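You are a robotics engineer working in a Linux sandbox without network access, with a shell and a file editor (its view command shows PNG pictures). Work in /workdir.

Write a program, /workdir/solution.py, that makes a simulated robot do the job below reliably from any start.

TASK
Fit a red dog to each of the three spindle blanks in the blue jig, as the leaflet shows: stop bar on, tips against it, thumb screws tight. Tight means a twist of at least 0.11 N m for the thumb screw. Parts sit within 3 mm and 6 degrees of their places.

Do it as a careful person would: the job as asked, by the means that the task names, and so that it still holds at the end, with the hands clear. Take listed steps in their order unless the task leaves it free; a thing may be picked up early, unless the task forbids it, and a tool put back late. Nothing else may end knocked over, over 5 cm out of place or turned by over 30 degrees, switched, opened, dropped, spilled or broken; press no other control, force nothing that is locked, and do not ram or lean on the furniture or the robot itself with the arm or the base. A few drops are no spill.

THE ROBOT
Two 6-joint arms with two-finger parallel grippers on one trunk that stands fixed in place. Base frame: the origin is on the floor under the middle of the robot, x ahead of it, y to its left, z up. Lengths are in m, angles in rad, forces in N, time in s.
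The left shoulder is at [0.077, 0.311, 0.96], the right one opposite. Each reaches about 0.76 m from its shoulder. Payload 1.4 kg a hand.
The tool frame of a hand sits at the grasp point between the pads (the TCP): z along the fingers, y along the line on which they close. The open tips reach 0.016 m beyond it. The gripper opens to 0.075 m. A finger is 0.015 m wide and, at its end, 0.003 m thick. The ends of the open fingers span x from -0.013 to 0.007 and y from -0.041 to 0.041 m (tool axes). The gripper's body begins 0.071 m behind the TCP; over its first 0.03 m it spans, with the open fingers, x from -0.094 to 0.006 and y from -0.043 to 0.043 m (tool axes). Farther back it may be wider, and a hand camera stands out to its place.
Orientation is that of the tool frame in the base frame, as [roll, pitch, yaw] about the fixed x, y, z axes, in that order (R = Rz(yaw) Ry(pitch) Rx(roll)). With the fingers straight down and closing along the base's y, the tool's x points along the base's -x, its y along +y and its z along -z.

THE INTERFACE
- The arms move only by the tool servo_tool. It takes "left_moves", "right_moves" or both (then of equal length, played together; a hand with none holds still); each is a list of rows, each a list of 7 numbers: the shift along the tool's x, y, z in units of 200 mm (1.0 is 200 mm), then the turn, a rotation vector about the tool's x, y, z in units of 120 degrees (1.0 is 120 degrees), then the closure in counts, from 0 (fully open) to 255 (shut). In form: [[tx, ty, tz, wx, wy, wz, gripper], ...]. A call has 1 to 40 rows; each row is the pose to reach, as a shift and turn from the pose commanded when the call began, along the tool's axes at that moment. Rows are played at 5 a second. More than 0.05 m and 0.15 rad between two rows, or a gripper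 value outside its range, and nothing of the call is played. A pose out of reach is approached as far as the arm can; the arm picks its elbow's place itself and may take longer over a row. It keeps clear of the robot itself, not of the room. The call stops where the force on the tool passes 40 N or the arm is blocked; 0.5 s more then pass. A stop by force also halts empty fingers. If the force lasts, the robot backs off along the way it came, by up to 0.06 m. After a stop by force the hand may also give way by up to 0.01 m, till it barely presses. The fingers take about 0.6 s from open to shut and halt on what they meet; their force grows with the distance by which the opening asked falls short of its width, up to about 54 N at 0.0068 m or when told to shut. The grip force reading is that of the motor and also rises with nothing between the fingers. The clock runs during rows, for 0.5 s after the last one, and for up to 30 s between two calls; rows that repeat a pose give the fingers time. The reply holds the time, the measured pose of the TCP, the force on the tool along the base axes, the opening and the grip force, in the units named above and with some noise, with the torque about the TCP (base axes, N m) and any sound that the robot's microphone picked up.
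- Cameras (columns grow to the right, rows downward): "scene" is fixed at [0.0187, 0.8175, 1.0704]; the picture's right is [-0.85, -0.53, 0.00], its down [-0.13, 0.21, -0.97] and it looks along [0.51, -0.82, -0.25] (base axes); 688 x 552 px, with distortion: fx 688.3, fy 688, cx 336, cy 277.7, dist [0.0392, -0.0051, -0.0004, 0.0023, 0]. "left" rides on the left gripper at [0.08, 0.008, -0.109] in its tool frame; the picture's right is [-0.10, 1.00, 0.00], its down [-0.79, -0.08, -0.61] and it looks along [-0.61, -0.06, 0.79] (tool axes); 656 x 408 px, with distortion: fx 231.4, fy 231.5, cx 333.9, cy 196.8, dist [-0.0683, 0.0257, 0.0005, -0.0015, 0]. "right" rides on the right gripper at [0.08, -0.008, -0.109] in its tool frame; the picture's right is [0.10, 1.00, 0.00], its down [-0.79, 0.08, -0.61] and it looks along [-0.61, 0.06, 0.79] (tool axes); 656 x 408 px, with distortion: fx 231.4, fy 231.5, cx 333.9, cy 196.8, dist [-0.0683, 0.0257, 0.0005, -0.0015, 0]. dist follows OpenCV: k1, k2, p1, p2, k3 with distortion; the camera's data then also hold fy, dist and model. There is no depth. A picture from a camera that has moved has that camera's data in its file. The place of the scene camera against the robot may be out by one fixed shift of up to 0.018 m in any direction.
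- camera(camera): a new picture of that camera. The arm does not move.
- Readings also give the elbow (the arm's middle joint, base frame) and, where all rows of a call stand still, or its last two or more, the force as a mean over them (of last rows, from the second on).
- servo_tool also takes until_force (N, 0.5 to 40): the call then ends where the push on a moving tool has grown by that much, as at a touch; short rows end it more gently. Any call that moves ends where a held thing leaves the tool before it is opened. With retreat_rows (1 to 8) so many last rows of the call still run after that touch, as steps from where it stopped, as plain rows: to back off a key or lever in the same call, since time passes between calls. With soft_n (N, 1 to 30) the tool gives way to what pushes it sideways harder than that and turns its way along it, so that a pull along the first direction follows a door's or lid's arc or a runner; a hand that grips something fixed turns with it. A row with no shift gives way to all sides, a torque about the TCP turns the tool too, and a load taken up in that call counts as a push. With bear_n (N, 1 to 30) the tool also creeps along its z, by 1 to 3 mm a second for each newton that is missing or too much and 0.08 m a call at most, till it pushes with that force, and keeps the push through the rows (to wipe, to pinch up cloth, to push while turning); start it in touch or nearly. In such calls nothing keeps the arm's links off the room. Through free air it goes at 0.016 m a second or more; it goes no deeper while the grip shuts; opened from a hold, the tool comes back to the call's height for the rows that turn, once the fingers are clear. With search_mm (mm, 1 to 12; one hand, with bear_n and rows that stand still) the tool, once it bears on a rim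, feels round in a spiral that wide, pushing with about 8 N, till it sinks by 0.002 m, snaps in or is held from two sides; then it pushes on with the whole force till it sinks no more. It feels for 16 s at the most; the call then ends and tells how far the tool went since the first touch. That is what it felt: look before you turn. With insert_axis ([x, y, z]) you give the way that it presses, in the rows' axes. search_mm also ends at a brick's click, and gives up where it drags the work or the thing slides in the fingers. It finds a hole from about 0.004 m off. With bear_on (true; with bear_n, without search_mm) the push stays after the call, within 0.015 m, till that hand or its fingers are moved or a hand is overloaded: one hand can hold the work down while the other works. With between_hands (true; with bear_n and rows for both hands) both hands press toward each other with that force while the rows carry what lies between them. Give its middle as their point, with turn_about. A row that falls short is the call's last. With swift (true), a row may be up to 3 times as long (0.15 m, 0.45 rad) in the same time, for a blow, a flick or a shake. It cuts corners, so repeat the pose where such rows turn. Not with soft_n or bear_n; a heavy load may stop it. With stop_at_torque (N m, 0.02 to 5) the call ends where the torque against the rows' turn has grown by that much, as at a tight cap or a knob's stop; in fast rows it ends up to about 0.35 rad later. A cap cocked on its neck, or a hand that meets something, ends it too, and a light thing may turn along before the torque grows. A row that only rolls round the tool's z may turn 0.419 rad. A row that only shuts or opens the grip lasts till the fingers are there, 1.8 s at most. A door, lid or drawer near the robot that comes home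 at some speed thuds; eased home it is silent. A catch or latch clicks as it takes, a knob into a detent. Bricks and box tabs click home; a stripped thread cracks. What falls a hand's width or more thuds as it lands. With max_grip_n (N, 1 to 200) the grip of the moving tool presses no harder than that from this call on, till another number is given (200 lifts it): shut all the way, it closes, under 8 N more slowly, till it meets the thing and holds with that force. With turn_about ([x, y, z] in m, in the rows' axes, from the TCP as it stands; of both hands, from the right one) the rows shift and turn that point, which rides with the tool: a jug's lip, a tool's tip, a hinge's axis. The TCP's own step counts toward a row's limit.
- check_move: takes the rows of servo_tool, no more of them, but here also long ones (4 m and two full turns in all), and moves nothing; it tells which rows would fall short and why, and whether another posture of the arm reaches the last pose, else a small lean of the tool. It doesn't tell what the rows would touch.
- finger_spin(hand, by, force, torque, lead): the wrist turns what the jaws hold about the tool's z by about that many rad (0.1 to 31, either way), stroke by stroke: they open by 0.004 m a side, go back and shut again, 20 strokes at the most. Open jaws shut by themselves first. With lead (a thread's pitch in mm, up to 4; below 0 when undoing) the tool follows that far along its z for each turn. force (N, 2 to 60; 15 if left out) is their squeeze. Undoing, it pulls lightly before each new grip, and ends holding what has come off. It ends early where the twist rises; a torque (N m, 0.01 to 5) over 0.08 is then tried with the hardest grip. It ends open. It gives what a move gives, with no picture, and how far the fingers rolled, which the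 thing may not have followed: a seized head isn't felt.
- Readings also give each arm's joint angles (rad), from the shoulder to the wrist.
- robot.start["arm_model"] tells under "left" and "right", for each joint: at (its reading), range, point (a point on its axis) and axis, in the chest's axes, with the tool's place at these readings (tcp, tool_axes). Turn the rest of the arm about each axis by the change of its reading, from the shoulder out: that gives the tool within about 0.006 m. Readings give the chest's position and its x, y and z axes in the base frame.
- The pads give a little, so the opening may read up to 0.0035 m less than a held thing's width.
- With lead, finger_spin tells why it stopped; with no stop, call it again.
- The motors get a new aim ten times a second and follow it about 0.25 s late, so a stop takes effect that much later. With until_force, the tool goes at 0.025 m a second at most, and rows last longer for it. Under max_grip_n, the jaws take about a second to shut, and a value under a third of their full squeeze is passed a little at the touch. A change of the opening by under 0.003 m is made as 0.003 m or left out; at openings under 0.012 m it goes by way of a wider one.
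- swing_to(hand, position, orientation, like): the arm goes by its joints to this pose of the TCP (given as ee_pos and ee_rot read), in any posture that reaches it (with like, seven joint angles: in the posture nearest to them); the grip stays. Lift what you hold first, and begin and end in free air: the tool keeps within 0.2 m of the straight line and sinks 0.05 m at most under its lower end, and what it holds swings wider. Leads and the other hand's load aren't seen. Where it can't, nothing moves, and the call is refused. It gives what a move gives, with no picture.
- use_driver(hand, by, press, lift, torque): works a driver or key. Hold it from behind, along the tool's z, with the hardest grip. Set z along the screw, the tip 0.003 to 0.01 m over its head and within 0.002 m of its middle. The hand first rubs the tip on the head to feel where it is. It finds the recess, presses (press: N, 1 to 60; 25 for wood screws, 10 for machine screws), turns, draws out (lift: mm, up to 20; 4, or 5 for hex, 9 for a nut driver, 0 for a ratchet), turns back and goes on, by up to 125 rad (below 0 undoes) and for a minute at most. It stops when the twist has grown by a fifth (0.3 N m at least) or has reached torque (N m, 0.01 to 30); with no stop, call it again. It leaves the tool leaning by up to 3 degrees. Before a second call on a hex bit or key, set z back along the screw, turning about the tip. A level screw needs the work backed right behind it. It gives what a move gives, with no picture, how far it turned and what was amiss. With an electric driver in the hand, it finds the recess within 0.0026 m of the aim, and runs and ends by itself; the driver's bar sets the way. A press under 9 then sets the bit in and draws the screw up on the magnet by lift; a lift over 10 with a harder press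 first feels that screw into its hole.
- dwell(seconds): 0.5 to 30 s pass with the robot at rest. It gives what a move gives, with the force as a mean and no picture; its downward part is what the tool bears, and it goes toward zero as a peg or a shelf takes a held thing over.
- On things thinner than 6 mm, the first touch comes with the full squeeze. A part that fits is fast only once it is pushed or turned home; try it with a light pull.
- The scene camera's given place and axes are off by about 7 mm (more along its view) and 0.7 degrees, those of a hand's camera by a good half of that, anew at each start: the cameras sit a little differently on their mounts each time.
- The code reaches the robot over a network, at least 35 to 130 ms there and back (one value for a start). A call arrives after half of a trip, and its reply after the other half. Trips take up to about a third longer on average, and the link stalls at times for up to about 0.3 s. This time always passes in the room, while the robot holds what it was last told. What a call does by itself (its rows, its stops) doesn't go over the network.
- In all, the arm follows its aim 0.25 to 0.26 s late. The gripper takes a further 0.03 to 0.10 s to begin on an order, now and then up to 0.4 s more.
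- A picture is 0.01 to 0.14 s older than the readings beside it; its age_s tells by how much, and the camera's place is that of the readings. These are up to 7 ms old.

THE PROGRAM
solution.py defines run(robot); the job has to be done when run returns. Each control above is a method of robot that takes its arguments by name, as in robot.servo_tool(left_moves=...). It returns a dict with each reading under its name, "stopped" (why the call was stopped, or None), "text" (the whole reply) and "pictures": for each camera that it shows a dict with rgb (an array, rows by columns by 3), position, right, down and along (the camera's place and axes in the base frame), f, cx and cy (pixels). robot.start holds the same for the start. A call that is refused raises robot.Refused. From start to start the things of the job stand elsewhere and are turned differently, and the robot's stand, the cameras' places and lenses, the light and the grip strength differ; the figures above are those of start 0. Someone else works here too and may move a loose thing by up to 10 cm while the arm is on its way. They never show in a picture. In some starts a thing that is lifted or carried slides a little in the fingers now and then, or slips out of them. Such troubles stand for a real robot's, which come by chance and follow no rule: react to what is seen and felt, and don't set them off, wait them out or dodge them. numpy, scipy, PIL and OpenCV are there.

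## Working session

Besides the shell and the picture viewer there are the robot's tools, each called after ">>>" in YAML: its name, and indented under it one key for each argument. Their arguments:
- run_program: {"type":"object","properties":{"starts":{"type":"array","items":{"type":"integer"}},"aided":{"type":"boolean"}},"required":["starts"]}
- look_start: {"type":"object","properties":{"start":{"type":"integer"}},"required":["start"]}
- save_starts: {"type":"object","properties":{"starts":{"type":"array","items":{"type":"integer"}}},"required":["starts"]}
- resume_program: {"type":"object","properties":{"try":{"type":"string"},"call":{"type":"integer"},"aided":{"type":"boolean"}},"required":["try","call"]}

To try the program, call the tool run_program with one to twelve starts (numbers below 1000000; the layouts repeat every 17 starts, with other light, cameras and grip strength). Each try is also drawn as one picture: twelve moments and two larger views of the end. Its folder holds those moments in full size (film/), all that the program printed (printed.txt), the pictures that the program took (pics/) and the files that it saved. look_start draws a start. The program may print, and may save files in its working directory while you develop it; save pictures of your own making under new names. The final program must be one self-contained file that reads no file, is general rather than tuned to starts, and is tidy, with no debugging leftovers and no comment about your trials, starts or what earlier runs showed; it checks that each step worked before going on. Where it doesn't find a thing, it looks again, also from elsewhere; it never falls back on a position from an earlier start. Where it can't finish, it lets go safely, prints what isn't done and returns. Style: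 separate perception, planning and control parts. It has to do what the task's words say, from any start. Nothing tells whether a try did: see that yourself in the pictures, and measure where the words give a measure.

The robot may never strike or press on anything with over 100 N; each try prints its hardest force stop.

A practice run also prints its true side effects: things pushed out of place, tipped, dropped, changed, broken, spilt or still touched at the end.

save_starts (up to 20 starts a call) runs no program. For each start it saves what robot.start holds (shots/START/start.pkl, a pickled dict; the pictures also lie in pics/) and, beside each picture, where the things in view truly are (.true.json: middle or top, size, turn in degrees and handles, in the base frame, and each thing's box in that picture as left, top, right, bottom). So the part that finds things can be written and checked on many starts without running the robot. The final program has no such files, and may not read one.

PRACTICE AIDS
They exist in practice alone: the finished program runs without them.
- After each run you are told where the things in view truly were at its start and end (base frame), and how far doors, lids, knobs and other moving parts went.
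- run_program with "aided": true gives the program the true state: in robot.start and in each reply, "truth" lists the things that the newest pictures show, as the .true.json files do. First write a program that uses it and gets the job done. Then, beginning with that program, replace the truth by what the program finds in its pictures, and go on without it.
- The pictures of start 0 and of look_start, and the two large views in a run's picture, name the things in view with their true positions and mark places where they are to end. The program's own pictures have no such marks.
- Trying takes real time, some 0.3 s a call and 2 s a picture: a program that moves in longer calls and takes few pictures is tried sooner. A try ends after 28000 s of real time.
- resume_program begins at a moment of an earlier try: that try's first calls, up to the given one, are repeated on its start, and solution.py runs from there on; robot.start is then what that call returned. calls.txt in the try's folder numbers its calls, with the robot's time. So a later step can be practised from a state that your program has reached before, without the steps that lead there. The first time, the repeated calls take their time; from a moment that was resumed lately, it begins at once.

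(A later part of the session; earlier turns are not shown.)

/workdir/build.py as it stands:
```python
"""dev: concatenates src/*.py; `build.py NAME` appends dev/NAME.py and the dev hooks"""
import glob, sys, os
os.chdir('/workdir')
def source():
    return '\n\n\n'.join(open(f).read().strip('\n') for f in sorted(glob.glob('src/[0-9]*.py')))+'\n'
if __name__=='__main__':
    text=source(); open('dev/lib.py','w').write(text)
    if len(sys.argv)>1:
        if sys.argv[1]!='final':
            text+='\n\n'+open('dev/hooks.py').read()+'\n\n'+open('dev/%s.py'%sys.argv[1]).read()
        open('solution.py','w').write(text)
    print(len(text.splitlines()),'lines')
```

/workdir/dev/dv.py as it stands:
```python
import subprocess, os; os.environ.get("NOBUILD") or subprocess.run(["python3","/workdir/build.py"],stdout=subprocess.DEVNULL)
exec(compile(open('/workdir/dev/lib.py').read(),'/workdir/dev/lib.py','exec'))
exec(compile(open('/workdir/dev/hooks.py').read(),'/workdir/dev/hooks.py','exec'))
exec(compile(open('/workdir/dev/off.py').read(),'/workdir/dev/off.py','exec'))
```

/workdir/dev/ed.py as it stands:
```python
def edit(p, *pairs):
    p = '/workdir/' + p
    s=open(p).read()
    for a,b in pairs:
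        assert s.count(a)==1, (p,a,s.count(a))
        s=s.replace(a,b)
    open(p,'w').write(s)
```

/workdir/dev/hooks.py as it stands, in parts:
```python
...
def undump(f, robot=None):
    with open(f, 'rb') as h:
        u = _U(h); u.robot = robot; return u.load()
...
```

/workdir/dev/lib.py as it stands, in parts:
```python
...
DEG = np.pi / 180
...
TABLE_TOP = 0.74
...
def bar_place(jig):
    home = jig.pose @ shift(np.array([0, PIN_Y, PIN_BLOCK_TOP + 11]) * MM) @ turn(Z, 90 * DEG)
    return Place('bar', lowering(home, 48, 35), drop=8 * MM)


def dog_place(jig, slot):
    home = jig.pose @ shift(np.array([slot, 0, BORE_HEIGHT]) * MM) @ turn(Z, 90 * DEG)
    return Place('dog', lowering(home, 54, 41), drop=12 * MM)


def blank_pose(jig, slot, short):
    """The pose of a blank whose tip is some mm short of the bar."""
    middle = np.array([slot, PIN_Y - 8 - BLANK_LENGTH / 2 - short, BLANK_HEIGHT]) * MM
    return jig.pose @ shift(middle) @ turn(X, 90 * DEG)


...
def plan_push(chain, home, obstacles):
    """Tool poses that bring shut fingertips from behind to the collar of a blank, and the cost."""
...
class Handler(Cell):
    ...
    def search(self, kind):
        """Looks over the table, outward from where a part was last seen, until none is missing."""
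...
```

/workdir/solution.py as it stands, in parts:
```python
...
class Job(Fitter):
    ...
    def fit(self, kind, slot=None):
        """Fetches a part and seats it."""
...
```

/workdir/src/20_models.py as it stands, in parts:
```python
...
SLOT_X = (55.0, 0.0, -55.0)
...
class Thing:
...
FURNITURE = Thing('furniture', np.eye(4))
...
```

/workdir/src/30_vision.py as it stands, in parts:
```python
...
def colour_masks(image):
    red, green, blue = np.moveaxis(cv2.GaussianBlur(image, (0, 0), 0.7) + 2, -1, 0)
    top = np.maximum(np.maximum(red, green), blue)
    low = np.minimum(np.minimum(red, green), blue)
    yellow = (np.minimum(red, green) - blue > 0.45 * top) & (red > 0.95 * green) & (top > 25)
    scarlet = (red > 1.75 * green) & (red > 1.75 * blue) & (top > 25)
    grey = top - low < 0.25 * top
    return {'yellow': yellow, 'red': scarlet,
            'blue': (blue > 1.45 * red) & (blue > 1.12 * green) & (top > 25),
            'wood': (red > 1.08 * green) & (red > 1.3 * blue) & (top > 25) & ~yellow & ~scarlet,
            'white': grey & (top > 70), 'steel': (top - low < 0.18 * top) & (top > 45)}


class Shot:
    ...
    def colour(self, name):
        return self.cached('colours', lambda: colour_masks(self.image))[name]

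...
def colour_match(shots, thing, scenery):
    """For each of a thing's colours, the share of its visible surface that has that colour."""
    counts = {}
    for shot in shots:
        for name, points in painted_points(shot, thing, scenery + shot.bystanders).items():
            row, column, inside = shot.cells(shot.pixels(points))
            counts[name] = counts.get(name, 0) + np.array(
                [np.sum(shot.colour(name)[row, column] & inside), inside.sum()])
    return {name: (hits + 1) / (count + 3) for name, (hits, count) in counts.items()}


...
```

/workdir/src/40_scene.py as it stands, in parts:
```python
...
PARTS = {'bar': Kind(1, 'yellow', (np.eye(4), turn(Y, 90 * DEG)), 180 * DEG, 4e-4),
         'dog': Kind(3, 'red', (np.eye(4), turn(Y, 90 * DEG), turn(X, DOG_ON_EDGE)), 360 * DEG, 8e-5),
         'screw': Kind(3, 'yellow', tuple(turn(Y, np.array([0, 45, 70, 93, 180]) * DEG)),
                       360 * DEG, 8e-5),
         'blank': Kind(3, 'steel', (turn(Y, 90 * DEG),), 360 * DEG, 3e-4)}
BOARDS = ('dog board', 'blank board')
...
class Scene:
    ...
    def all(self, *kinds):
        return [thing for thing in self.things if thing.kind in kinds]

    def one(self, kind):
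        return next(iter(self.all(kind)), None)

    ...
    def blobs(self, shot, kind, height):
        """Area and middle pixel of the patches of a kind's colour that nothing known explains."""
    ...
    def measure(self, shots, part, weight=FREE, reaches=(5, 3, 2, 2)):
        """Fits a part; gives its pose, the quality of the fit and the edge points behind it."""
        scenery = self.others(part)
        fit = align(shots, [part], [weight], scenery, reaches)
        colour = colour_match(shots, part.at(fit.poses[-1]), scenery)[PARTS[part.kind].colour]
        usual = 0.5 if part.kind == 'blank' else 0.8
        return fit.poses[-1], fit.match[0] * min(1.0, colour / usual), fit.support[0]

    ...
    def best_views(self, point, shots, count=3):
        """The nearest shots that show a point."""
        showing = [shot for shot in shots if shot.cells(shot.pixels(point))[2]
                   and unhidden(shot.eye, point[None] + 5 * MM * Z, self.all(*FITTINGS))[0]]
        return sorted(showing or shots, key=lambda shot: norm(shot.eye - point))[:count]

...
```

View /tmp/a.png

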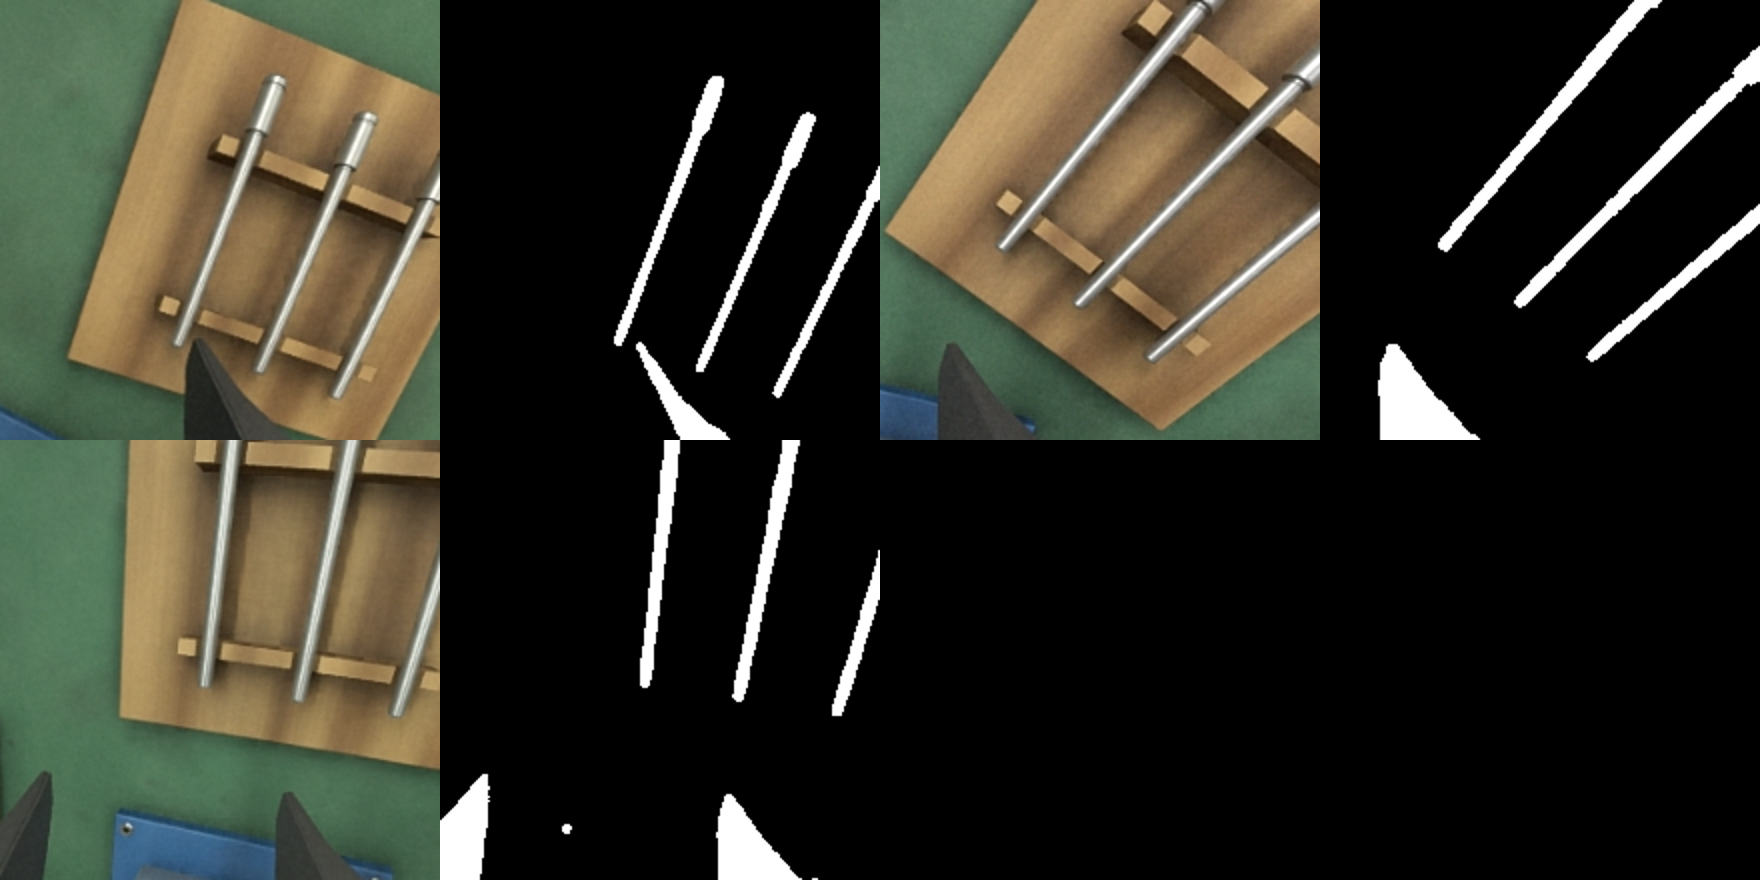

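```bash
cd /workdir && cat > /tmp/e.py <<'EOF'
exec(open('/workdir/dev/ed.py').read())
edit('src/30_vision.py',
("""    grey = top - low < 0.25 * top
""", """    polished = (top - low < 0.18 * top) & (top > 45)
"""),
("""            'white': grey & (top > 70), 'steel': (top - low < 0.18 * top) & (top > 45)}""",
"""            'white': (top - low < 0.25 * top) & (top > 70),
            'steel': cv2.dilate(polished.astype(np.uint8), np.ones((3, 3))) > 0}"""))
edit('src/40_scene.py',
("""        usual = 0.5 if part.kind == 'blank' else 0.8
        return fit.poses[-1], fit.match[0] * min(1.0, colour / usual), fit.support[0]""",
"""        return fit.poses[-1], fit.match[0] * min(1.0, colour / 0.7), fit.support[0]"""),
("360 * DEG, 3e-4)}", "360 * DEG, 5e-4)}"))
EOF
python3 /tmp/e.py; cat > /tmp/d3.py <<'EOF'
exec(open('/workdir/dev/dv.py').read())
for n in (0, 1, 2, 4, 5, 7, 8, 10, 12, 14, 15, 16):
    scene, shots, cal = undump('/tmp/pt%d.pkl' % n)
    bl = [scene.measure(scene.best_views(b.middle, shots), b)[1] for b in scene.all('blank')]
    print(n, '| blanks', np.array(bl), 'blobs', sum(len(scene.blobs(s, PARTS['blank'], TABLE_TOP + .02)) for s in shots))
    jig = scene.one('jig')
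    for slot in SLOT_X:
        obstacles = scene.things + [FURNITURE, Thing('bar', bar_place(jig).pose)] + [Thing('dog', dog_place(jig, s).pose) for s in SLOT_X] + [Thing('blank', blank_pose(jig, s, 0)) for s in SLOT_X if s > slot]
        print('     ', slot, [round(plan_push(c.chain, blank_pose(jig, slot, 0), obstacles)[1], 2) for c in (cal.values() if isinstance(cal, dict) else cal)], end='')
    print()
EOF
python3 /tmp/d3.py; python3 build.py x_all
```

```text
0 | blanks [0.91 0.86 0.86] blobs 46
      55.0 [np.float64(0.43), np.float64(0.18)]      0.0 [np.float64(0.18), np.float64(0.08)]      -55.0 [np.float64(0.08), np.float64(0.02)]
1 | blanks [0.82 0.9  0.78] blobs 31
      55.0 [inf, np.float64(0.08)]      0.0 [inf, np.float64(0.02)]      -55.0 [np.float64(0.62), np.float64(0.0)]
2 | blanks [0.9  0.86 0.84] blobs 37
      55.0 [inf, np.float64(0.02)]      0.0 [inf, np.float64(0.0)]      -55.0 [inf, np.float64(0.0)]
4 | blanks [0.89 0.77 0.78] blobs 35
      55.0 [inf, np.float64(0.02)]      0.0 [inf, np.float64(0.0)]      -55.0 [inf, np.float64(0.0)]
5 | blanks [0.63 0.85 0.9 ] blobs 38
      55.0 [np.float64(0.43), np.float64(0.18)]      0.0 [np.float64(0.18), np.float64(0.08)]      -55.0 [np.float64(0.08), np.float64(0.08)]
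7 | blanks [0.82 0.82 0.83] blobs 36
      55.0 [inf, np.float64(0.18)]      0.0 [np.float64(0.43), np.float64(0.08)]      -55.0 [np.float64(0.18), np.float64(0.02)]
8 | blanks [0.9  0.7  0.67] blobs 40
      55.0 [inf, np.float64(0.08)]      0.0 [inf, np.float64(0.02)]      -55.0 [np.float64(0.73), np.float64(0.0)]
10 | blanks [0.96 0.92 0.9 ] blobs 31
      55.0 [inf, np.float64(0.08)]      0.0 [np.float64(0.43), np.float64(0.08)]      -55.0 [np.float64(0.18), np.float64(0.02)]
12 | blanks [0.83 0.78 0.87] blobs 37
      55.0 [inf, np.float64(0.08)]      0.0 [inf, np.float64(0.02)]      -55.0 [np.float64(0.43), np.float64(0.0)]
14 | blanks [0.84 0.86 0.79] blobs 34
      55.0 [inf, np.float64(0.08)]      0.0 [inf, np.float64(0.02)]      -55.0 [np.float64(0.56), np.float64(0.0)]
15 | blanks [0.66 0.81 0.83] blobs 30
      55.0 [inf, np.float64(0.08)]      0.0 [inf, np.float64(0.02)]      -55.0 [np.float64(0.63), np.float64(0.0)]
16 | blanks [0.92 0.9  0.91] blobs 41
      55.0 [inf, np.float64(0.08)]      0.0 [np.float64(0.49), np.float64(0.05)]      -55.0 [np.float64(0.31), np.float64(0.02)]
2766 lines
```

```bash
cd /workdir && cat > /tmp/e.py <<'EOF'
exec(open('/workdir/dev/ed.py').read())
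import shutil
shutil.copy('/workdir/backup/src2/30_vision.py', '/workdir/src/30_vision.py')
edit('src/30_vision.py',
("""            counts[name] = counts.get(name, 0) + np.array(
                [np.sum(shot.colour(name)[row, column] & inside), inside.sum()])
""", """            near = cv2.dilate(shot.colour(name).astype(np.uint8), np.ones((3, 3)))
            counts[name] = counts.get(name, 0) + np.array([near[row, column][inside].sum(), inside.sum()])
"""))
edit('src/40_scene.py', ("360 * DEG, 5e-4)}", "360 * DEG, 3e-4)}"), ("colour / 0.7)", "colour / 0.75)"))
EOF
python3 /tmp/e.py; python3 build.py x_all; cat > dev/summ.py <<'EOF'
"""short digest of a run's printed text"""
import sys, re, glob
for d in sys.argv[1:]:
    for f in sorted(glob.glob('/workdir/runs/%s*/printed.txt' % d)):
        L = open(f).read().split('\n'); out = []
        for l in L:
            if l.startswith('checkpoint') and 'setback' not in l: w = l.split(); out.append('%s@%s' % (w[2].replace('_thumb', '').replace('finding_the_things', 'survey'), w[1]))
            elif l.startswith('checkpoint'): out[-1] += '@' + l.split()[1]
            elif re.match(r'#\d+ (aside|search)', l): out.append(l.split()[1])
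            elif re.match(r'#\d+ (tip|bar) miss', l): out.append('.')
            elif re.match(r'#\d+ short', l): out.append('s%.1f' % (float(l.split()[2]) * 1e3))
            elif re.match(r'#\d+ stroke 27', l): out.append('T' + re.search(r'\((.*?)\)', l).group(1).replace(' ', '/'))
            elif l.strip() and not l.startswith(('#', 'resumed')): out.append('\n   !! ' + l.strip()[:200])
        print(f.split('/')[-2], ' '.join(out).replace('. .', '..').replace('. .', '..'), '\n')
EOF
python3 dev/summ.py 030_start5 031
```

```text
2765 lines
030_start5 survey@64 . stop_bar@96 . far_dog@130 . middle_dog@164 . near_dog@198 
   !! far blank: the blank is not seated@233 far_blank@244 aside 
   !! middle blank: the blank is not where it was@273 aside 
   !! middle blank: the blank is not where it was@304 
   !! middle blank: the blank is not seated@339 middle_blank@349 near_blank@383 .. far_screw@425 
   !! tightening the far thumb screw: out of the left arm's reach@427 
   !! tightening the far thumb screw: out of the left arm's reach@431 
   !! tightening the far thumb screw: out of the left arm's reach@434 
   !! tightening the far thumb screw: out of the left arm's reach@437 
   !! tightening the far thumb screw: out of the left arm's reach@440 
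   !! tightening the far thumb screw: out of the left arm's reach@443 
   !! tightening the far thumb screw: out of the left arm's reach@446 
   !! tightening the far thumb screw: out of the left arm's reach@449 
   !! tightening the far thumb screw: out of the left arm's reach@452 end@455 
   !! SUMMARY not done: ['tightening the far thumb screw'] clock 911.8 cpu 252 

031_start5 T0.25/0.26 tightening_the_far_screw@566 ..... middle_screw@631 T0.25/0.28 tightening_the_middle_screw@738 aside aside ..... 
   !! near thumb screw: the screw does not find its hole@840 . near_screw@863 T0.03/0.03 T0.04/0.05 T0.22/0.21 tightening_the_near_screw@980 end@981 
   !! SUMMARY all done clock 2030.3 cpu 100 
```

>>> run_program:
  starts: [0,1,2,3]

```text
start 0: the program ran to its end; ended at 652 s after 351 calls; force stops 0; side effects: none; picture: runs/033_start0/film.png
truly, at the start (base frame, m): stop bar middle [0.605, 0.275, 0.761], turned -4.0 degrees; carrier dog middle [0.54, 0.34, 0.784], turned -94.0 degrees; spindle blank middle [0.517, -0.192, 0.77], turned 147.0 degrees; carrier dog middle [0.535, 0.28, 0.784], turned -94.0 degrees; spindle blank middle [0.565, -0.206, 0.77], turned 73.0 degrees; carrier dog middle [0.531, 0.221, 0.784], turned -94.0 degrees; spindle blank middle [0.613, -0.22, 0.77], turned 0.0 degrees; thumb screw middle [0.421, 0.458, 0.751], turned 104.0 degrees; thumb screw middle [0.38, 0.369, 0.751], turned -44.0 degrees; thumb screw middle [0.383, 0.175, 0.751], turned -163.0 degrees; dog board middle [0.535, 0.28, 0.763], turned -94.0 degrees
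truly, at the end (base frame, m): stop bar middle [0.54, 0.114, 0.795], turned -90.0 degrees; carrier dog middle [0.595, 0.088, 0.785], turned -88.0 degrees; spindle blank middle [0.39, -0.422, 0.745], turned 119.0 degrees; carrier dog middle [0.54, 0.088, 0.785], turned -88.0 degrees; spindle blank middle [0.565, -0.206, 0.77], turned -8.0 degrees; carrier dog middle [0.485, 0.088, 0.785], turned -90.0 degrees; spindle blank middle [0.613, -0.22, 0.77], turned 162.0 degrees; thumb screw middle [0.421, 0.458, 0.751], turned 104.0 degrees; thumb screw middle [0.38, 0.369, 0.751], turned -44.0 degrees; thumb screw middle [0.383, 0.175, 0.751], turned -163.0 degrees; dog board middle [0.535, 0.28, 0.763], turned -94.0 degrees
row 17 (row 17: the arm would meet the other arm; short by 0.018 m and 0.052 rad)]
   [#307 servo_tool: right hand out of reach, approached as far as the arm can: row 1 (row 1: the arm would meet the other arm; short by 0.004 m and 0.017 rad)]
REFUSED swing_to it found no way there; nothing moved
far blank: the robot refused: it found no way there; nothing moved
checkpoint 307 setback clock 587.1 cpu 159
REFUSED swing_to it found no way there; nothing moved
   [#312 servo_tool: left hand out of reach, approached as far as the arm can: row 17 (row 17: the arm would meet the other arm; short by 0.028 m and 0.087 rad)]
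REFUSED swing_to it found no way there; nothing moved
   [#313 servo_tool: right hand out of reach, approached as far as the arm can: row 3 (row 3: the arm would meet the other arm; short by 0.003 m and 0.0 rad)]
REFUSED swing_to it found no way there; nothing moved
far blank: the robot refused: it found no way there; nothing moved
checkpoint 313 setback clock 603.4 cpu 163
REFUSED swing_to it found no way there; nothing moved
REFUSED swing_to it found no way there; nothing moved
   [#317 servo_tool: left hand out of reach, approached as far as the arm can: row 17 (row 17: the arm would meet the other arm; short by 0.026 m and 0.07 rad)]
REFUSED swing_to it found no way there; nothing moved
   [#318 servo_tool: right hand out of reach, approached as far as the arm can: row 1 (row 1: the arm would meet the other arm; short by 0.006 m and 0.017 rad)]
REFUSED swing_to it found no way there; nothing moved
far blank: the robot refused: it found no way there; nothing moved
checkpoint 318 setback clock 618.7 cpu 168
REFUSED swing_to it found no way there; nothing moved
REFUSED swing_to it found no way there; nothing moved
   [#322 servo_tool: left hand out of reach, approached as far as the arm can: row 17 (row 17: the arm would meet the other arm; short by 0.035 m and 0.105 rad)]
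REFUSED swing_to it found no way there; nothing moved
   [#323 servo_tool: right hand out of reach, approached as far as the arm can: row 1 (row 1: the arm would meet the other arm; short by 0.018 m and 0.017 rad)]
REFUSED swing_to it found no way there; nothing moved
far blank: the robot refused: it found no way there; nothing moved
checkpoint 323 setback clock 633.9 cpu 172
REFUSED swing_to it found no way there; nothing moved
REFUSED swing_to it found no way there; nothing moved
checkpoint 330 end clock 651.5 cpu 173



SUMMARY not done: ['far blank'] clock 651.5 cpu 173

start 1: the program ran to its end; ended at 2082 s after 1064 calls; force stops 0; side effects: none; picture: runs/033_start1/film.png
truly, at the start (base frame, m): stop bar middle [0.644, 0.175, 0.761], turned -17.0 degrees; carrier dog middle [0.595, 0.253, 0.784], turned -107.0 degrees; spindle blank middle [0.485, -0.311, 0.77], turned 165.0 degrees; carrier dog middle [0.577, 0.195, 0.784], turned -107.0 degrees; spindle blank middle [0.534, -0.31, 0.77], turned 92.0 degrees; carrier dog middle [0.56, 0.138, 0.784], turned -107.0 degrees; spindle blank middle [0.584, -0.308, 0.77], turned 18.0 degrees; thumb screw middle [0.389, 0.202, 0.751], turned -142.0 degrees; thumb screw middle [0.422, 0.155, 0.751], turned -96.0 degrees; thumb screw middle [0.474, 0.193, 0.758], turned 72.0 degrees; blank board middle [0.534, -0.31, 0.755], turned -88.0 degrees; dog board middle [0.577, 0.195, 0.763], turned -107.0 degrees
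truly, at the end (base frame, m): stop bar middle [0.54, 0.014, 0.795], turned -90.0 degrees; carrier dog middle [0.485, -0.012, 0.785], turned -93.0 degrees; spindle blank middle [0.54, -0.064, 0.798], turned 0.0 degrees; carrier dog middle [0.595, -0.012, 0.785], turned -93.0 degrees; spindle blank middle [0.485, -0.064, 0.798], turned -180.0 degrees; carrier dog middle [0.54, -0.012, 0.785], turned -93.0 degrees; spindle blank middle [0.595, -0.065, 0.798], turned 0.0 degrees; thumb screw middle [0.485, -0.012, 0.82], turned -170.0 degrees; thumb screw middle [0.54, -0.012, 0.82], turned 33.0 degrees; thumb screw middle [0.595, -0.012, 0.82], turned 129.0 degrees; blank board middle [0.533, -0.31, 0.755], turned -88.0 degrees
epth 11.84
#855 stroke 8 21 0.0211 (0.03) [-2.3 -3.1  1.2]
#859 depth 12.15
#861 stroke 8 21 0.0211 (0.07) [-2.  -1.7  1.6]
#865 depth 12.39
#867 stroke 8 21 0.0214 (0) [-1.2 -0.9  0.7]
#871 depth 12.73
#873 stroke 8 21 0.0211 (0.07) [-0.9 -1.5  0.4]
#877 depth 12.79
#879 stroke 8 21 0.0214 (0.07) [-1.  -2.3  0.8]
#883 depth 12.88
#885 stroke 8 21 0.0216 (0.09) [-1.  -1.7 -0.4]
#889 depth 12.89
#892 stroke 27 9 0.0206 (0.21 0.21) [2.2 1.2 0.5]
#896 depth 12.93
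checkpoint 897 middle_thumb_screw clock 1716.7 cpu 293
#905 adopt screw 0.7994 344 [386.4 206.2 751.4] rpy [  6.6  89.1 132.4]
#905 plan left 1.239 True [8.4 0.  3.5] rpy [180. -60. 180.] (0.19 0.45 2.33 0 1.23 -0.69)
#916 approach rot [ 0.03  0.13 -0.04] mm [-1.42 -0.13 -0.23]
#917 gap 0.0206 0.0218 rot [ 0.03  0.13 -0.04] mm [-1.52 -0.34 -0.22]
#919 hold ((1 52) (0.43 37) (1 52) (0.78 59)) rot [ 0.1  -0.72  0.18] mm [-0.01  0.11  0.57]
#930 tip miss [ 0.67  1.9  -0.63] [-0.8  0.6  0. ] (0.98 1.08 1.32 0.5 2.7 -1.74)
#938 tip miss [-2.44 -0.77 -7.06] [-0.8  0.6  0. ] (0.98 1.04 1.36 0.46 2.62 -1.78)
#944 confirm screw True rot [ 0.21  0.9  -0.  ] mm [ 0.08 -0.67 -0.13]
#944 strokes right 19.6 25
#953 stroke 8 25 0.0214 (0.01) [-0.8 -2.2  0.3]
#957 depth 7.587
#959 stroke 8 25 0.0211 (0.05) [-1.8 -2.5  0.7]
#963 depth 7.994
#965 stroke 8 25 0.0211 (0.06) [-1.6 -0.8  0.9]
#969 depth 8.358
#971 stroke 8 25 0.0211 (0.05) [-1.1 -1.9  0.8]
#975 depth 8.813
#977 stroke 8 25 0.0211 (0.04) [-0.7 -2.6  1.1]
#981 depth 9.165
#983 stroke 8 25 0.0211 (0.01) [-2.2 -1.5  1.7]
#987 depth 9.513
#989 stroke 8 25 0.0211 (0.02) [-2.4 -1.9  1.3]
#993 depth 10.04
#995 stroke 8 25 0.0211 (0.04) [-1.8 -1.5  1.8]
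#999 depth 10.29
#1001 stroke 8 25 0.0211 (0.01) [-1.2 -1.2  1.3]
#1005 depth 10.79
#1007 stroke 8 25 0.0211 (0.04) [-1.7 -2.4  1.3]
#1011 depth 11.17
#1013 stroke 8 25 0.0211 (0.05) [-1.8 -1.6  1.4]
#1017 depth 11.56
#1019 stroke 8 25 0.0211 (0.01) [-1.8 -1.8  0.4]
#1023 depth 11.96
#1025 stroke 8 25 0.0211 (0.04) [-0.8 -1.   1.7]
#1029 depth 12.31
#1031 stroke 8 25 0.0211 (0.04) [-0.8 -0.7  0.3]
#1035 depth 12.73
#1037 stroke 8 25 0.0211 (0.05) [-3.  -2.2  0.9]
#1041 depth 13.15
#1043 stroke 8 25 0.0211 (0.08) [ 0.  -2.   0.2]
#1047 depth 13.21
#1049 stroke 8 25 0.0214 (0.11) [-1.4 -1.4  1.2]
#1053 depth 13.24
#1057 stroke 27 13 0.0209 (0.25 0.27) [1.4 0.2 0.7]
#1061 depth 13.21
checkpoint 1062 near_thumb_screw clock 2077.3 cpu 315
checkpoint 1063 end clock 2081.6 cpu 315



SUMMARY all done clock 2081.6 cpu 315

start 2: the program ran to its end; ended at 2548 s after 1102 calls; force stops 0; side effects: none; picture: runs/033_start2/film.png
truly, at the start (base frame, m): stop bar middle [0.682, 0.194, 0.759], turned -97.0 degrees; carrier dog middle [0.552, 0.214, 0.784], turned -83.0 degrees; spindle blank middle [0.427, -0.307, 0.77], turned 152.0 degrees; carrier dog middle [0.559, 0.155, 0.784], turned -83.0 degrees; spindle blank middle [0.476, -0.318, 0.77], turned 78.0 degrees; carrier dog middle [0.567, 0.095, 0.784], turned -83.0 degrees; spindle blank middle [0.525, -0.328, 0.77], turned 5.0 degrees; thumb screw middle [0.4, 0.182, 0.751], turned -142.0 degrees; thumb screw middle [0.525, 0.113, 0.758], turned 98.0 degrees; thumb screw middle [0.484, 0.006, 0.757], turned 77.0 degrees; blank board middle [0.476, -0.318, 0.755], turned -102.0 degrees; dog board middle [0.559, 0.155, 0.763], turned -83.0 degrees
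truly, at the end (base frame, m): stop bar middle [0.54, -0.036, 0.795], turned -89.0 degrees; carrier dog middle [0.54, -0.062, 0.785], turned -93.0 degrees; spindle blank middle [0.595, -0.113, 0.798], turned -180.0 degrees; carrier dog middle [0.485, -0.062, 0.785], turned -90.0 degrees; spindle blank middle [0.485, -0.115, 0.798], turned 0.0 degrees; carrier dog middle [0.595, -0.062, 0.785], turned -93.0 degrees; spindle blank middle [0.54, -0.114, 0.798], turned 0.0 degrees; thumb screw middle [0.54, -0.062, 0.82], turned 88.0 degrees; thumb screw middle [0.518, 0.118, 0.761], turned -158.0 degrees; thumb screw middle [0.595, -0.062, 0.82], turned -96.0 degrees; blank board middle [0.476, -0.318, 0.755], turned -102.0 degrees
0.3]
#945 depth 9.16
#947 stroke 8 24 0.0212 (0.03) [-1.  -1.7  2.3]
#951 depth 9.55
#953 stroke 8 24 0.0211 (0.03) [1.5 0.3 1.9]
#957 depth 9.822
#959 stroke 8 24 0.0211 (0.04) [1.1 0.  1.7]
#963 depth 10.89
#965 stroke 8 24 0.0212 (0.01) [-1.2 -1.8  1. ]
#969 depth 10.72
#971 stroke 8 24 0.0213 (-0.02) [-1.4 -1.1 -0.2]
#975 depth 11.04
#977 stroke 8 24 0.0212 (0.02) [-2.7 -2.5 -0.8]
#981 depth 11.44
#983 stroke 8 24 0.0213 (0.05) [-2.  -2.4  0.8]
#987 depth 11.96
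#989 stroke 8 24 0.0212 (0.03) [-1.3 -2.8  1.2]
#993 depth 13.16
#995 stroke 8 24 0.0212 (0.03) [-1.8 -2.   0.6]
#999 depth 12.61
#1001 stroke 8 24 0.0213 (0.07) [-0.3  0.1  0.5]
#1005 depth 12.78
#1007 stroke 8 24 0.0214 (0.08) [-2.5 -0.5 -0.5]
#1011 depth 12.84
#1014 stroke 27 9 0.0209 (0.31 0.38) [4.3 0.4 1.1]
#1018 depth 12.91
checkpoint 1019 middle_thumb_screw clock 2142.9 cpu 808
#1027 adopt screw 0.7443 348 [535.   84.8 760.8] rpy [78.5 89.   6.9]
near thumb screw: there is no way to grip the screw
checkpoint 1027 setback clock 2166.7 cpu 929
#1036 adopt screw 0.7368 342 [534.8  84.6 761. ] rpy [  3.1  89.  -69. ]
near thumb screw: there is no way to grip the screw
checkpoint 1036 setback clock 2212.3 cpu 1039
#1045 adopt screw 0.7833 360 [535.4  85.2 761.4] rpy [ 43.2  89.8 -26. ]
near thumb screw: there is no way to grip the screw
checkpoint 1045 setback clock 2254.5 cpu 1153
#1054 adopt screw 0.7602 367 [535.1  85.  761.2] rpy [  7.3  88.8 -63.5]
near thumb screw: there is no way to grip the screw
checkpoint 1054 setback clock 2296.8 cpu 1271
#1063 adopt screw 0.7771 341 [535.6  85.1 761.7] rpy [  3.   87.6 -66.7]
near thumb screw: there is no way to grip the screw
checkpoint 1063 setback clock 2339.9 cpu 1386
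#1072 adopt screw 0.7983 362 [535.7  85.1 761.3] rpy [  4.1  88.6 -64.9]
near thumb screw: there is no way to grip the screw
checkpoint 1072 setback clock 2383.1 cpu 1497
#1081 adopt screw 0.7283 368 [535.4  85.1 761.1] rpy [ 13.6  89.5 -56.3]
near thumb screw: there is no way to grip the screw
checkpoint 1081 setback clock 2426.0 cpu 1601
#1090 adopt screw 0.8257 327 [535.4  85.2 761.2] rpy [ 23.   89.7 -46.4]
near thumb screw: there is no way to grip the screw
checkpoint 1090 setback clock 2468.5 cpu 1716
#1099 adopt screw 0.7368 361 [534.9  85.  760.8] rpy [168.4  89.4  97.6]
near thumb screw: there is no way to grip the screw
checkpoint 1099 setback clock 2511.6 cpu 1822
checkpoint 1102 end clock 2547.8 cpu 1823



SUMMARY not done: ['near thumb screw'] clock 2547.8 cpu 1823

start 3: the program ran to its end; ended at 2098 s after 1069 calls; force stops 0; side effects: none; picture: runs/033_start3/film.png
truly, at the start (base frame, m): stop bar middle [0.566, 0.269, 0.761], turned 13.0 degrees; carrier dog middle [0.462, 0.308, 0.784], turned -87.0 degrees; spindle blank middle [0.507, -0.229, 0.77], turned 150.0 degrees; carrier dog middle [0.465, 0.249, 0.784], turned -87.0 degrees; spindle blank middle [0.555, -0.241, 0.77], turned 76.0 degrees; carrier dog middle [0.469, 0.189, 0.784], turned -87.0 degrees; spindle blank middle [0.604, -0.253, 0.77], turned 2.0 degrees; thumb screw middle [0.356, 0.444, 0.751], turned 87.0 degrees; thumb screw middle [0.421, 0.275, 0.758], turned 97.0 degrees; thumb screw middle [0.353, 0.122, 0.751], turned -100.0 degrees; dog board middle [0.465, 0.249, 0.763], turned -87.0 degrees
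truly, at the end (base frame, m): stop bar middle [0.54, 0.064, 0.795], turned 90.0 degrees; carrier dog middle [0.485, 0.038, 0.785], turned -93.0 degrees; spindle blank middle [0.595, -0.014, 0.798], turned 0.0 degrees; carrier dog middle [0.54, 0.038, 0.785], turned -93.0 degrees; spindle blank middle [0.54, -0.015, 0.798], turned 0.0 degrees; carrier dog middle [0.595, 0.038, 0.785], turned -93.0 degrees; spindle blank middle [0.485, -0.014, 0.798], turned -180.0 degrees; thumb screw middle [0.485, 0.038, 0.82], turned -104.0 degrees; thumb screw middle [0.54, 0.038, 0.82], turned 93.0 degrees; thumb screw middle [0.595, 0.038, 0.82], turned -118.0 degrees; dog board middle [0.465, 0.249, 0.763], turned -87.0 degrees; blank board middle [0.555, -0.241, 0.755], turned -104.0 degrees
 -0.7  1.1]
#840 depth 12.44
#842 stroke 8 22 0.021 (0.02) [-2.5 -0.4  1.2]
#846 depth 12.72
#848 stroke 8 22 0.0216 (0.13) [-2.2 -0.7  0.7]
#852 depth 12.83
#855 stroke 27 10 0.0207 (0.24 0.23) [ 1.2 -0.5  1.1]
#859 depth 12.91
checkpoint 860 middle_thumb_screw clock 1685.1 cpu 310
#867 adopt screw 0.606 373 [343.4 446.3 751.9] rpy [ -8.5  89.3 166.8]
#867 plan left 1.067 True [8.7 0.  2.6] rpy [180. -66. 180.] (-0.53 0.41 2.36 0.05 1.35 -0.57)
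#874 approach rot [-0.06 -0.08  0.  ] mm [0.02 0.09 0.07]
#875 gap 0.0207 0.0218 rot [-0.17 -0.08  0.01] mm [-0.28  0.39 -0.05]
#877 hold ((0.86 69) (0.89 79) (0.85 34) (0.72 72)) rot [-0.06 -4.45 -0.17] mm [-0.1   0.01  1.6 ]
#877 aside
#889 adopt screw 0.7496 315 [376.9 459.  754.5] rpy [-5.  69.2 90.1]
#889 plan left 0.2463 True [-3.1  0.   3.9] rpy [180.  36. 180.] (-0.76 1.03 1.45 1.03 1.12 0.8)
#906 approach rot [-0.87  0.17  0.25] mm [-0.28 -1.92  3.82]
#907 gap 0.0207 0.0218 rot [-0.92  0.12  0.28] mm [ 0.21 -1.73  4.02]
#909 hold ((0.94 106) (0.92 107) (0.92 107) (0.78 88)) rot [-0.51  0.27  0.37] mm [1.44 0.29 0.72]
#920 tip miss [-0.78 -0.85 -6.63] [-0.85  0.53  0.  ] (0.46 0.56 1.83 0.13 1.16 -0.57)
#926 confirm screw True rot [ 1.51 -0.76 -0.  ] mm [ 0.26 -0.46  0.09]
#926 strokes left 20.64 25
#935 stroke 8 25 0.0213 (0.04) [-0.9  1.  -0.7]
#939 depth 7.607
#941 stroke 8 25 0.0213 (0.04) [-2.5  0.9  0.5]
#945 depth 8.031
#947 stroke 8 25 0.0213 (0.02) [-2.1  0.1  0.5]
#951 depth 8.434
#953 stroke 8 25 0.0213 (0) [-1.8  1.   1.4]
#957 depth 8.822
#959 stroke 8 25 0.0213 (0.02) [-2.3  0.4  0.1]
#963 depth 9.235
#965 stroke 8 25 0.0213 (0.06) [-1.8  0.4  0.7]
#969 depth 8.099
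#976 stroke 27 25 0.0207 (0.04 0.03) [-0.5 -0.4  0.9]
#980 depth 11.77
#987 stroke 27 25 0.0207 (0.04 0.02) [-1.3 -0.5  2.4]
#991 depth 10.45
#993 stroke 8 25 0.0216 (0.03) [-2.1  1.3 -0.5]
#997 depth 10.85
#999 stroke 8 25 0.0213 (0.06) [-2.2  0.4  0.3]
#1003 depth 11.22
#1010 stroke 27 25 0.0207 (0.06 0.02) [-1.2  0.   1.2]
#1014 depth 11.62
#1021 stroke 27 25 0.0207 (0.05 0.05) [-3.2  1.3  1.7]
#1025 depth 11.98
#1032 stroke 27 25 0.0207 (0.03 0.03) [ 0.2 -1.4  2.7]
#1036 depth 12.32
#1043 stroke 27 25 0.0207 (0.03 0.02) [-1.   0.3  1.4]
#1047 depth 14.59
#1054 stroke 27 25 0.021 (0.02 0.1) [-2.3 -0.5  1.3]
#1058 depth 14.89
#1063 stroke 27 17 0.0207 (0.2 0.26) [-1.1  0.5  2.2]
#1067 depth 13.41
checkpoint 1068 near_thumb_screw clock 2094.2 cpu 343
checkpoint 1069 end clock 2098.1 cpu 343



SUMMARY all done clock 2098.1 cpu 343
```

```bash
cd /workdir && python3 dev/summ.py 033 | cut -c1-330 | awk '!/REFUSED/' | head -70; awk '/checkpoint 2[0-9]* near_dog/,/checkpoint 307/' runs/033_start0/printed.txt | cut -c1-220 | head -50
```

```text
033_start0 survey@64 . stop_bar@107 . far_dog@142 . middle_dog@187 . near_dog@228 
   !! [#255 servo_tool: left hand out of reach, approached as far as the arm can: row 16 (row 16: the arm would meet the other arm; short by 0.013 m and 0.035 rad)] 
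   !! [#257 servo_tool: right hand out of reach, approached as far as the arm can: row 1 (row 1: the arm would meet the other arm; short by 0.01 m and 0.017 rad)] 
   !! far blank: the right arm was stopped@258 
   !! [#267 servo_tool: left hand out of reach, approached as far as the arm can: row 16 (row 16: the arm would meet the other arm; short by 0.014 m and 0.035 rad)] 
   !! [#269 servo_tool: right hand out of reach, approached as far as the arm can: row 1 (row 1: the arm would meet the other arm; short by 0.005 m and 0.017 rad)] 
   !! far blank: the right arm was stopped@270 
   !! [#279 servo_tool: left hand out of reach, approached as far as the arm can: row 16 (row 16: the arm would meet the other arm; short by 0.013 m and 0.035 rad)] 
   !! [#280 servo_tool: right hand out of reach, approached as far as the arm can: row 4 (row 4: the arm would meet the other arm; short by 0.005 m and 0.0 rad)] 
   !! far blank: the right arm was stopped@281 
   !! [#290 servo_tool: left hand out of reach, approached as far as the arm can: row 16 (row 16: the arm would meet the other arm; short by 0.012 m and 0.035 rad)] 
   !! [#295 servo_tool: right hand out of reach, approached as far as the arm can: row 3 (row 3: the arm would meet the other arm; short by 0.005 m and 0.0 rad)] 
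   !! far blank: the robot refused: it found no way there; nothing moved@295 
   !! [#299 servo_tool: left hand out of reach, approached as far as the arm can: row 17 (row 17: the arm would meet the other arm; short by 0.034 m and 0.105 rad)] 
   !! [#301 servo_tool: right hand out of reach, approached as far as the arm can: row 1 (row 1: the arm would meet the other arm; short by 0.009 m and 0.0 rad)] 
   !! far blank: the robot refused: it found no way there; nothing moved@301 
   !! [#305 servo_tool: left hand out of reach, approached as far as the arm can: row 17 (row 17: the arm would meet the other arm; short by 0.018 m and 0.052 rad)] 
   !! [#307 servo_tool: right hand out of reach, approached as far as the arm can: row 1 (row 1: the arm would meet the other arm; short by 0.004 m and 0.017 rad)] 
   !! far blank: the robot refused: it found no way there; nothing moved@307 
   !! [#312 servo_tool: left hand out of reach, approached as far as the arm can: row 17 (row 17: the arm would meet the other arm; short by 0.028 m and 0.087 rad)] 
   !! [#313 servo_tool: right hand out of reach, approached as far as the arm can: row 3 (row 3: the arm would meet the other arm; short by 0.003 m and 0.0 rad)] 
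   !! far blank: the robot refused: it found no way there; nothing moved@313 
   !! [#317 servo_tool: left hand out of reach, approached as far as the arm can: row 17 (row 17: the arm would meet the other arm; short by 0.026 m and 0.07 rad)] 
   !! [#318 servo_tool: right hand out of reach, approached as far as the arm can: row 1 (row 1: the arm would meet the other arm; short by 0.006 m and 0.017 rad)] 
   !! far blank: the robot refused: it found no way there; nothing moved@318 
   !! [#322 servo_tool: left hand out of reach, approached as far as the arm can: row 17 (row 17: the arm would meet the other arm; short by 0.035 m and 0.105 rad)] 
   !! [#323 servo_tool: right hand out of reach, approached as far as the arm can: row 1 (row 1: the arm would meet the other arm; short by 0.018 m and 0.017 rad)] 
   !! far blank: the robot refused: it found no way there; nothing moved@323 
   !! SUMMARY not done: ['far blank'] clock 651.5 cpu 173 

033_start1 survey@64 . stop_bar@97 . far_dog@132 . middle_dog@167 .. near_dog@216 
   !! [#259 servo_tool: left hand out of reach, approached as far as the arm can: row 4 (row 4: the arm would meet the other arm; short by 0.03 m and 0.07 rad)] 
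   !! far blank: the left arm was stopped@260 
   !! middle thumb screw: the jaws did not meet the screw as planned@677 
   !! middle thumb screw: the screw is not where it was@688 aside . T0.21/0.21 middle_screw@897 .. T0.25/0.27 near_screw@1062 end@1063 
   !! SUMMARY all done clock 2081.6 cpu 315 

033_start2 survey@64 
   !! stop bar: the bar is not where it was@74 ..... 
   !! stop bar: the bar does not go on the pins@138 .. stop_bar@166 .. far_dog@220 . middle_dog@265 .. near_dog@318 aside 
   !! solution.py:2577: UserWarning: Gimbal lock detected. Setting third angle to zero since it is not possible to uniquely determine all angles. 
   !! blank = self.put(blank_place(self.scene.one('jig'), slot), self.seat_blank) s-0.5 far_blank@406 s-0.2 middle_blank@461 s-1.0 near_blank@516 
   !! far thumb screw: the jaws did not meet the screw as planned@543 
   !! far thumb screw: there is no way to grip the screw@554 
   !! far thumb screw: there is no way to grip the screw@563 aside 
   !! far thumb screw: there is no way to grip the screw@596 .. T0.06/0.05 T0.07/0.02 T0.01/0.03 T0.05/0.01 T0/0.04 T0/0.04 T0.05/0.04 T0.04/0.03 T0.22/0.28 far_screw@799 
   !! middle thumb screw: there is no way to grip the screw@807 
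   !! [#835 servo_tool: left hand out of reach, approached as far as the arm can: row 3 (row 3: joint 4 at its end (1 is at the shoulder); short by 0.007 m and 0.0 rad)] 
   !! middle thumb screw: the left arm was stopped@836 
   !! [#838 servo_tool: left hand out of reach, approached as far as the arm can: row 3 (row 3: joint 4 at its end (1 is at the shoulder); short by 0.006 m and 0.0 rad)] aside 
   !! middle thumb screw: the screw is not where it was@853 
   !! middle thumb screw: there is no way to grip the screw@863 . T0.31/0.38 middle_screw@1019 
   !! near thumb screw: there is no way to grip the screw@1027 
   !! near thumb screw: there is no way to grip the screw@1036 
   !! near thumb screw: there is no way to grip the screw@1045 
   !! near thumb screw: there is no way to grip the screw@1054 
   !! near thumb screw: there is no way to grip the screw@1063 
   !! near thumb screw: there is no way to grip the screw@1072 
   !! near thumb screw: there is no way to grip the screw@1081 
   !! near thumb screw: there is no way to grip the screw@1090 
   !! near thumb screw: there is no way to grip the screw@1099 end@1102 
   !! SUMMARY not done: ['near thumb screw'] clock 2547.8 cpu 1823 

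033_start3 survey@64 . stop_bar@107 . far_dog@144 . middle_dog@185 . near_dog@224 s-0.5 far_blank@270 s-0.8 middle_blank@315 s-0.5 near_blank@364 ... T0.24/0.2 far_screw@573 aside ..... 
   !! middle thumb screw: the screw does not find its hole@676 aside .. T0.05/0.08 T0.24/0.23 middle_screw@860 aside . T0.04/0.03 T0.04/0.02 T0.06/0.02 T0.05/0.05 T0.03/0.03 T0.03/0.02 T0.02/0.1 T0.2/0.26 near_screw@1068 end@1069 
   !! SUMMARY all done clock 2098.1 cpu 343 

checkpoint 228 near_dog clock 430.9 cpu 116
#236 adopt blank 0.7657 414 [ 511.3 -183.3  770.1] rpy [-179.    89.9   75.3]
#236 plan right 0.9934 True [ 7.6  0.  -7.5] rpy [180. -66. 180.] (0.22 0.87 1.44 0.65 1.2 -1.04)
#249 approach rot [ 0.05  0.11 -0.09] mm [-0.06 -1.43  0.13]
#250 gap 0.0069 0.008 rot [-0.12 -0.06 -0.19] mm [ 0.63 -1.52  0.04]
#252 hold ((0.93 135) (0.83 132) (0.95 136) (0.88 133)) rot [ 0.1  -0.01  0.2 ] mm [ 1.31  0.02 -0.98]
   [#255 servo_tool: left hand out of reach, approached as far as the arm can: row 16 (row 16: the arm would meet the other arm; short by 0.013 m and 0.035 rad)]
   [#257 servo_tool: right hand out of reach, approached as far as the arm can: row 1 (row 1: the arm would meet the other arm; short by 0.01 m and 0.017 rad)]
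far blank: the right arm was stopped
checkpoint 258 setback clock 492.2 cpu 135
#262 hold ((0.98 131) (0.85 130) (0.87 127) (0.87 127)) rot [0.01 0.1  0.03] mm [ 0.18 -0.14 -0.8 ]
#263 hold ((0.98 133) (0.98 133) (0.88 128) (0.83 128)) rot [-0.    0.03 -0.01] mm [0.03 0.02 0.08]
   [#267 servo_tool: left hand out of reach, approached as far as the arm can: row 16 (row 16: the arm would meet the other arm; short by 0.014 m and 0.035 rad)]
   [#269 servo_tool: right hand out of reach, approached as far as the arm can: row 1 (row 1: the arm would meet the other arm; short by 0.005 m and 0.017 rad)]
far blank: the right arm was stopped
checkpoint 270 setback clock 512.6 cpu 140
#274 hold ((0.97 131) (0.97 132) (0.93 130) (0.83 128)) rot [ 0.01 -0.12  0.03] mm [-0.06 -0.02  0.02]
#275 hold ((0.97 131) (0.83 132) (0.86 127) (0.76 127)) rot [-0.01  0.08 -0.02] mm [ 0.08 -0.02 -0.18]
   [#279 servo_tool: left hand out of reach, approached as far as the arm can: row 16 (row 16: the arm would meet the other arm; short by 0.013 m and 0.035 rad)]
REFUSED swing_to it found no way there; nothing moved
   [#280 servo_tool: right hand out of reach, approached as far as the arm can: row 4 (row 4: the arm would meet the other arm; short by 0.005 m and 0.0 rad)]
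far blank: the right arm was stopped
checkpoint 281 setback clock 533.0 cpu 145
#285 hold ((0.98 132) (0.98 132) (0.93 128) (0.72 128)) rot [-0.   -0.05 -0.01] mm [-0.03  0.02  0.12]
#286 hold ((0.96 132) (0.96 133) (0.87 127) (0.73 133)) rot [-0.01  0.05 -0.02] mm [0.03 0.03 0.02]
   [#290 servo_tool: left hand out of reach, approached as far as the arm can: row 16 (row 16: the arm would meet the other arm; short by 0.012 m and 0.035 rad)]
   [#295 servo_tool: right hand out of reach, approached as far as the arm can: row 3 (row 3: the arm would meet the other arm; short by 0.005 m and 0.0 rad)]
REFUSED swing_to it found no way there; nothing moved
far blank: the robot refused: it found no way there; nothing moved
checkpoint 295 setback clock 555.3 cpu 150
REFUSED swing_to it found no way there; nothing moved
REFUSED swing_to it found no way there; nothing moved
   [#299 servo_tool: left hand out of reach, approached as far as the arm can: row 17 (row 17: the arm would meet the other arm; short by 0.034 m and 0.105 rad)]
   [#301 servo_tool: right hand out of reach, approached as far as the arm can: row 1 (row 1: the arm would meet the other arm; short by 0.009 m and 0.0 rad)]
REFUSED swing_to it found no way there; nothing moved
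far blank: the robot refused: it found no way there; nothing moved
checkpoint 301 setback clock 571.2 cpu 155
REFUSED swing_to it found no way there; nothing moved
REFUSED swing_to it found no way there; nothing moved
   [#305 servo_tool: left hand out of reach, approached as far as the arm can: row 17 (row 17: the arm would meet the other arm; short by 0.018 m and 0.052 rad)]
   [#307 servo_tool: right hand out of reach, approached as far as the arm can: row 1 (row 1: the arm would meet the other arm; short by 0.004 m and 0.017 rad)]
REFUSED swing_to it found no way there; nothing moved
far blank: the robot refused: it found no way there; nothing moved
checkpoint 307 setback clock 587.1 cpu 159
```

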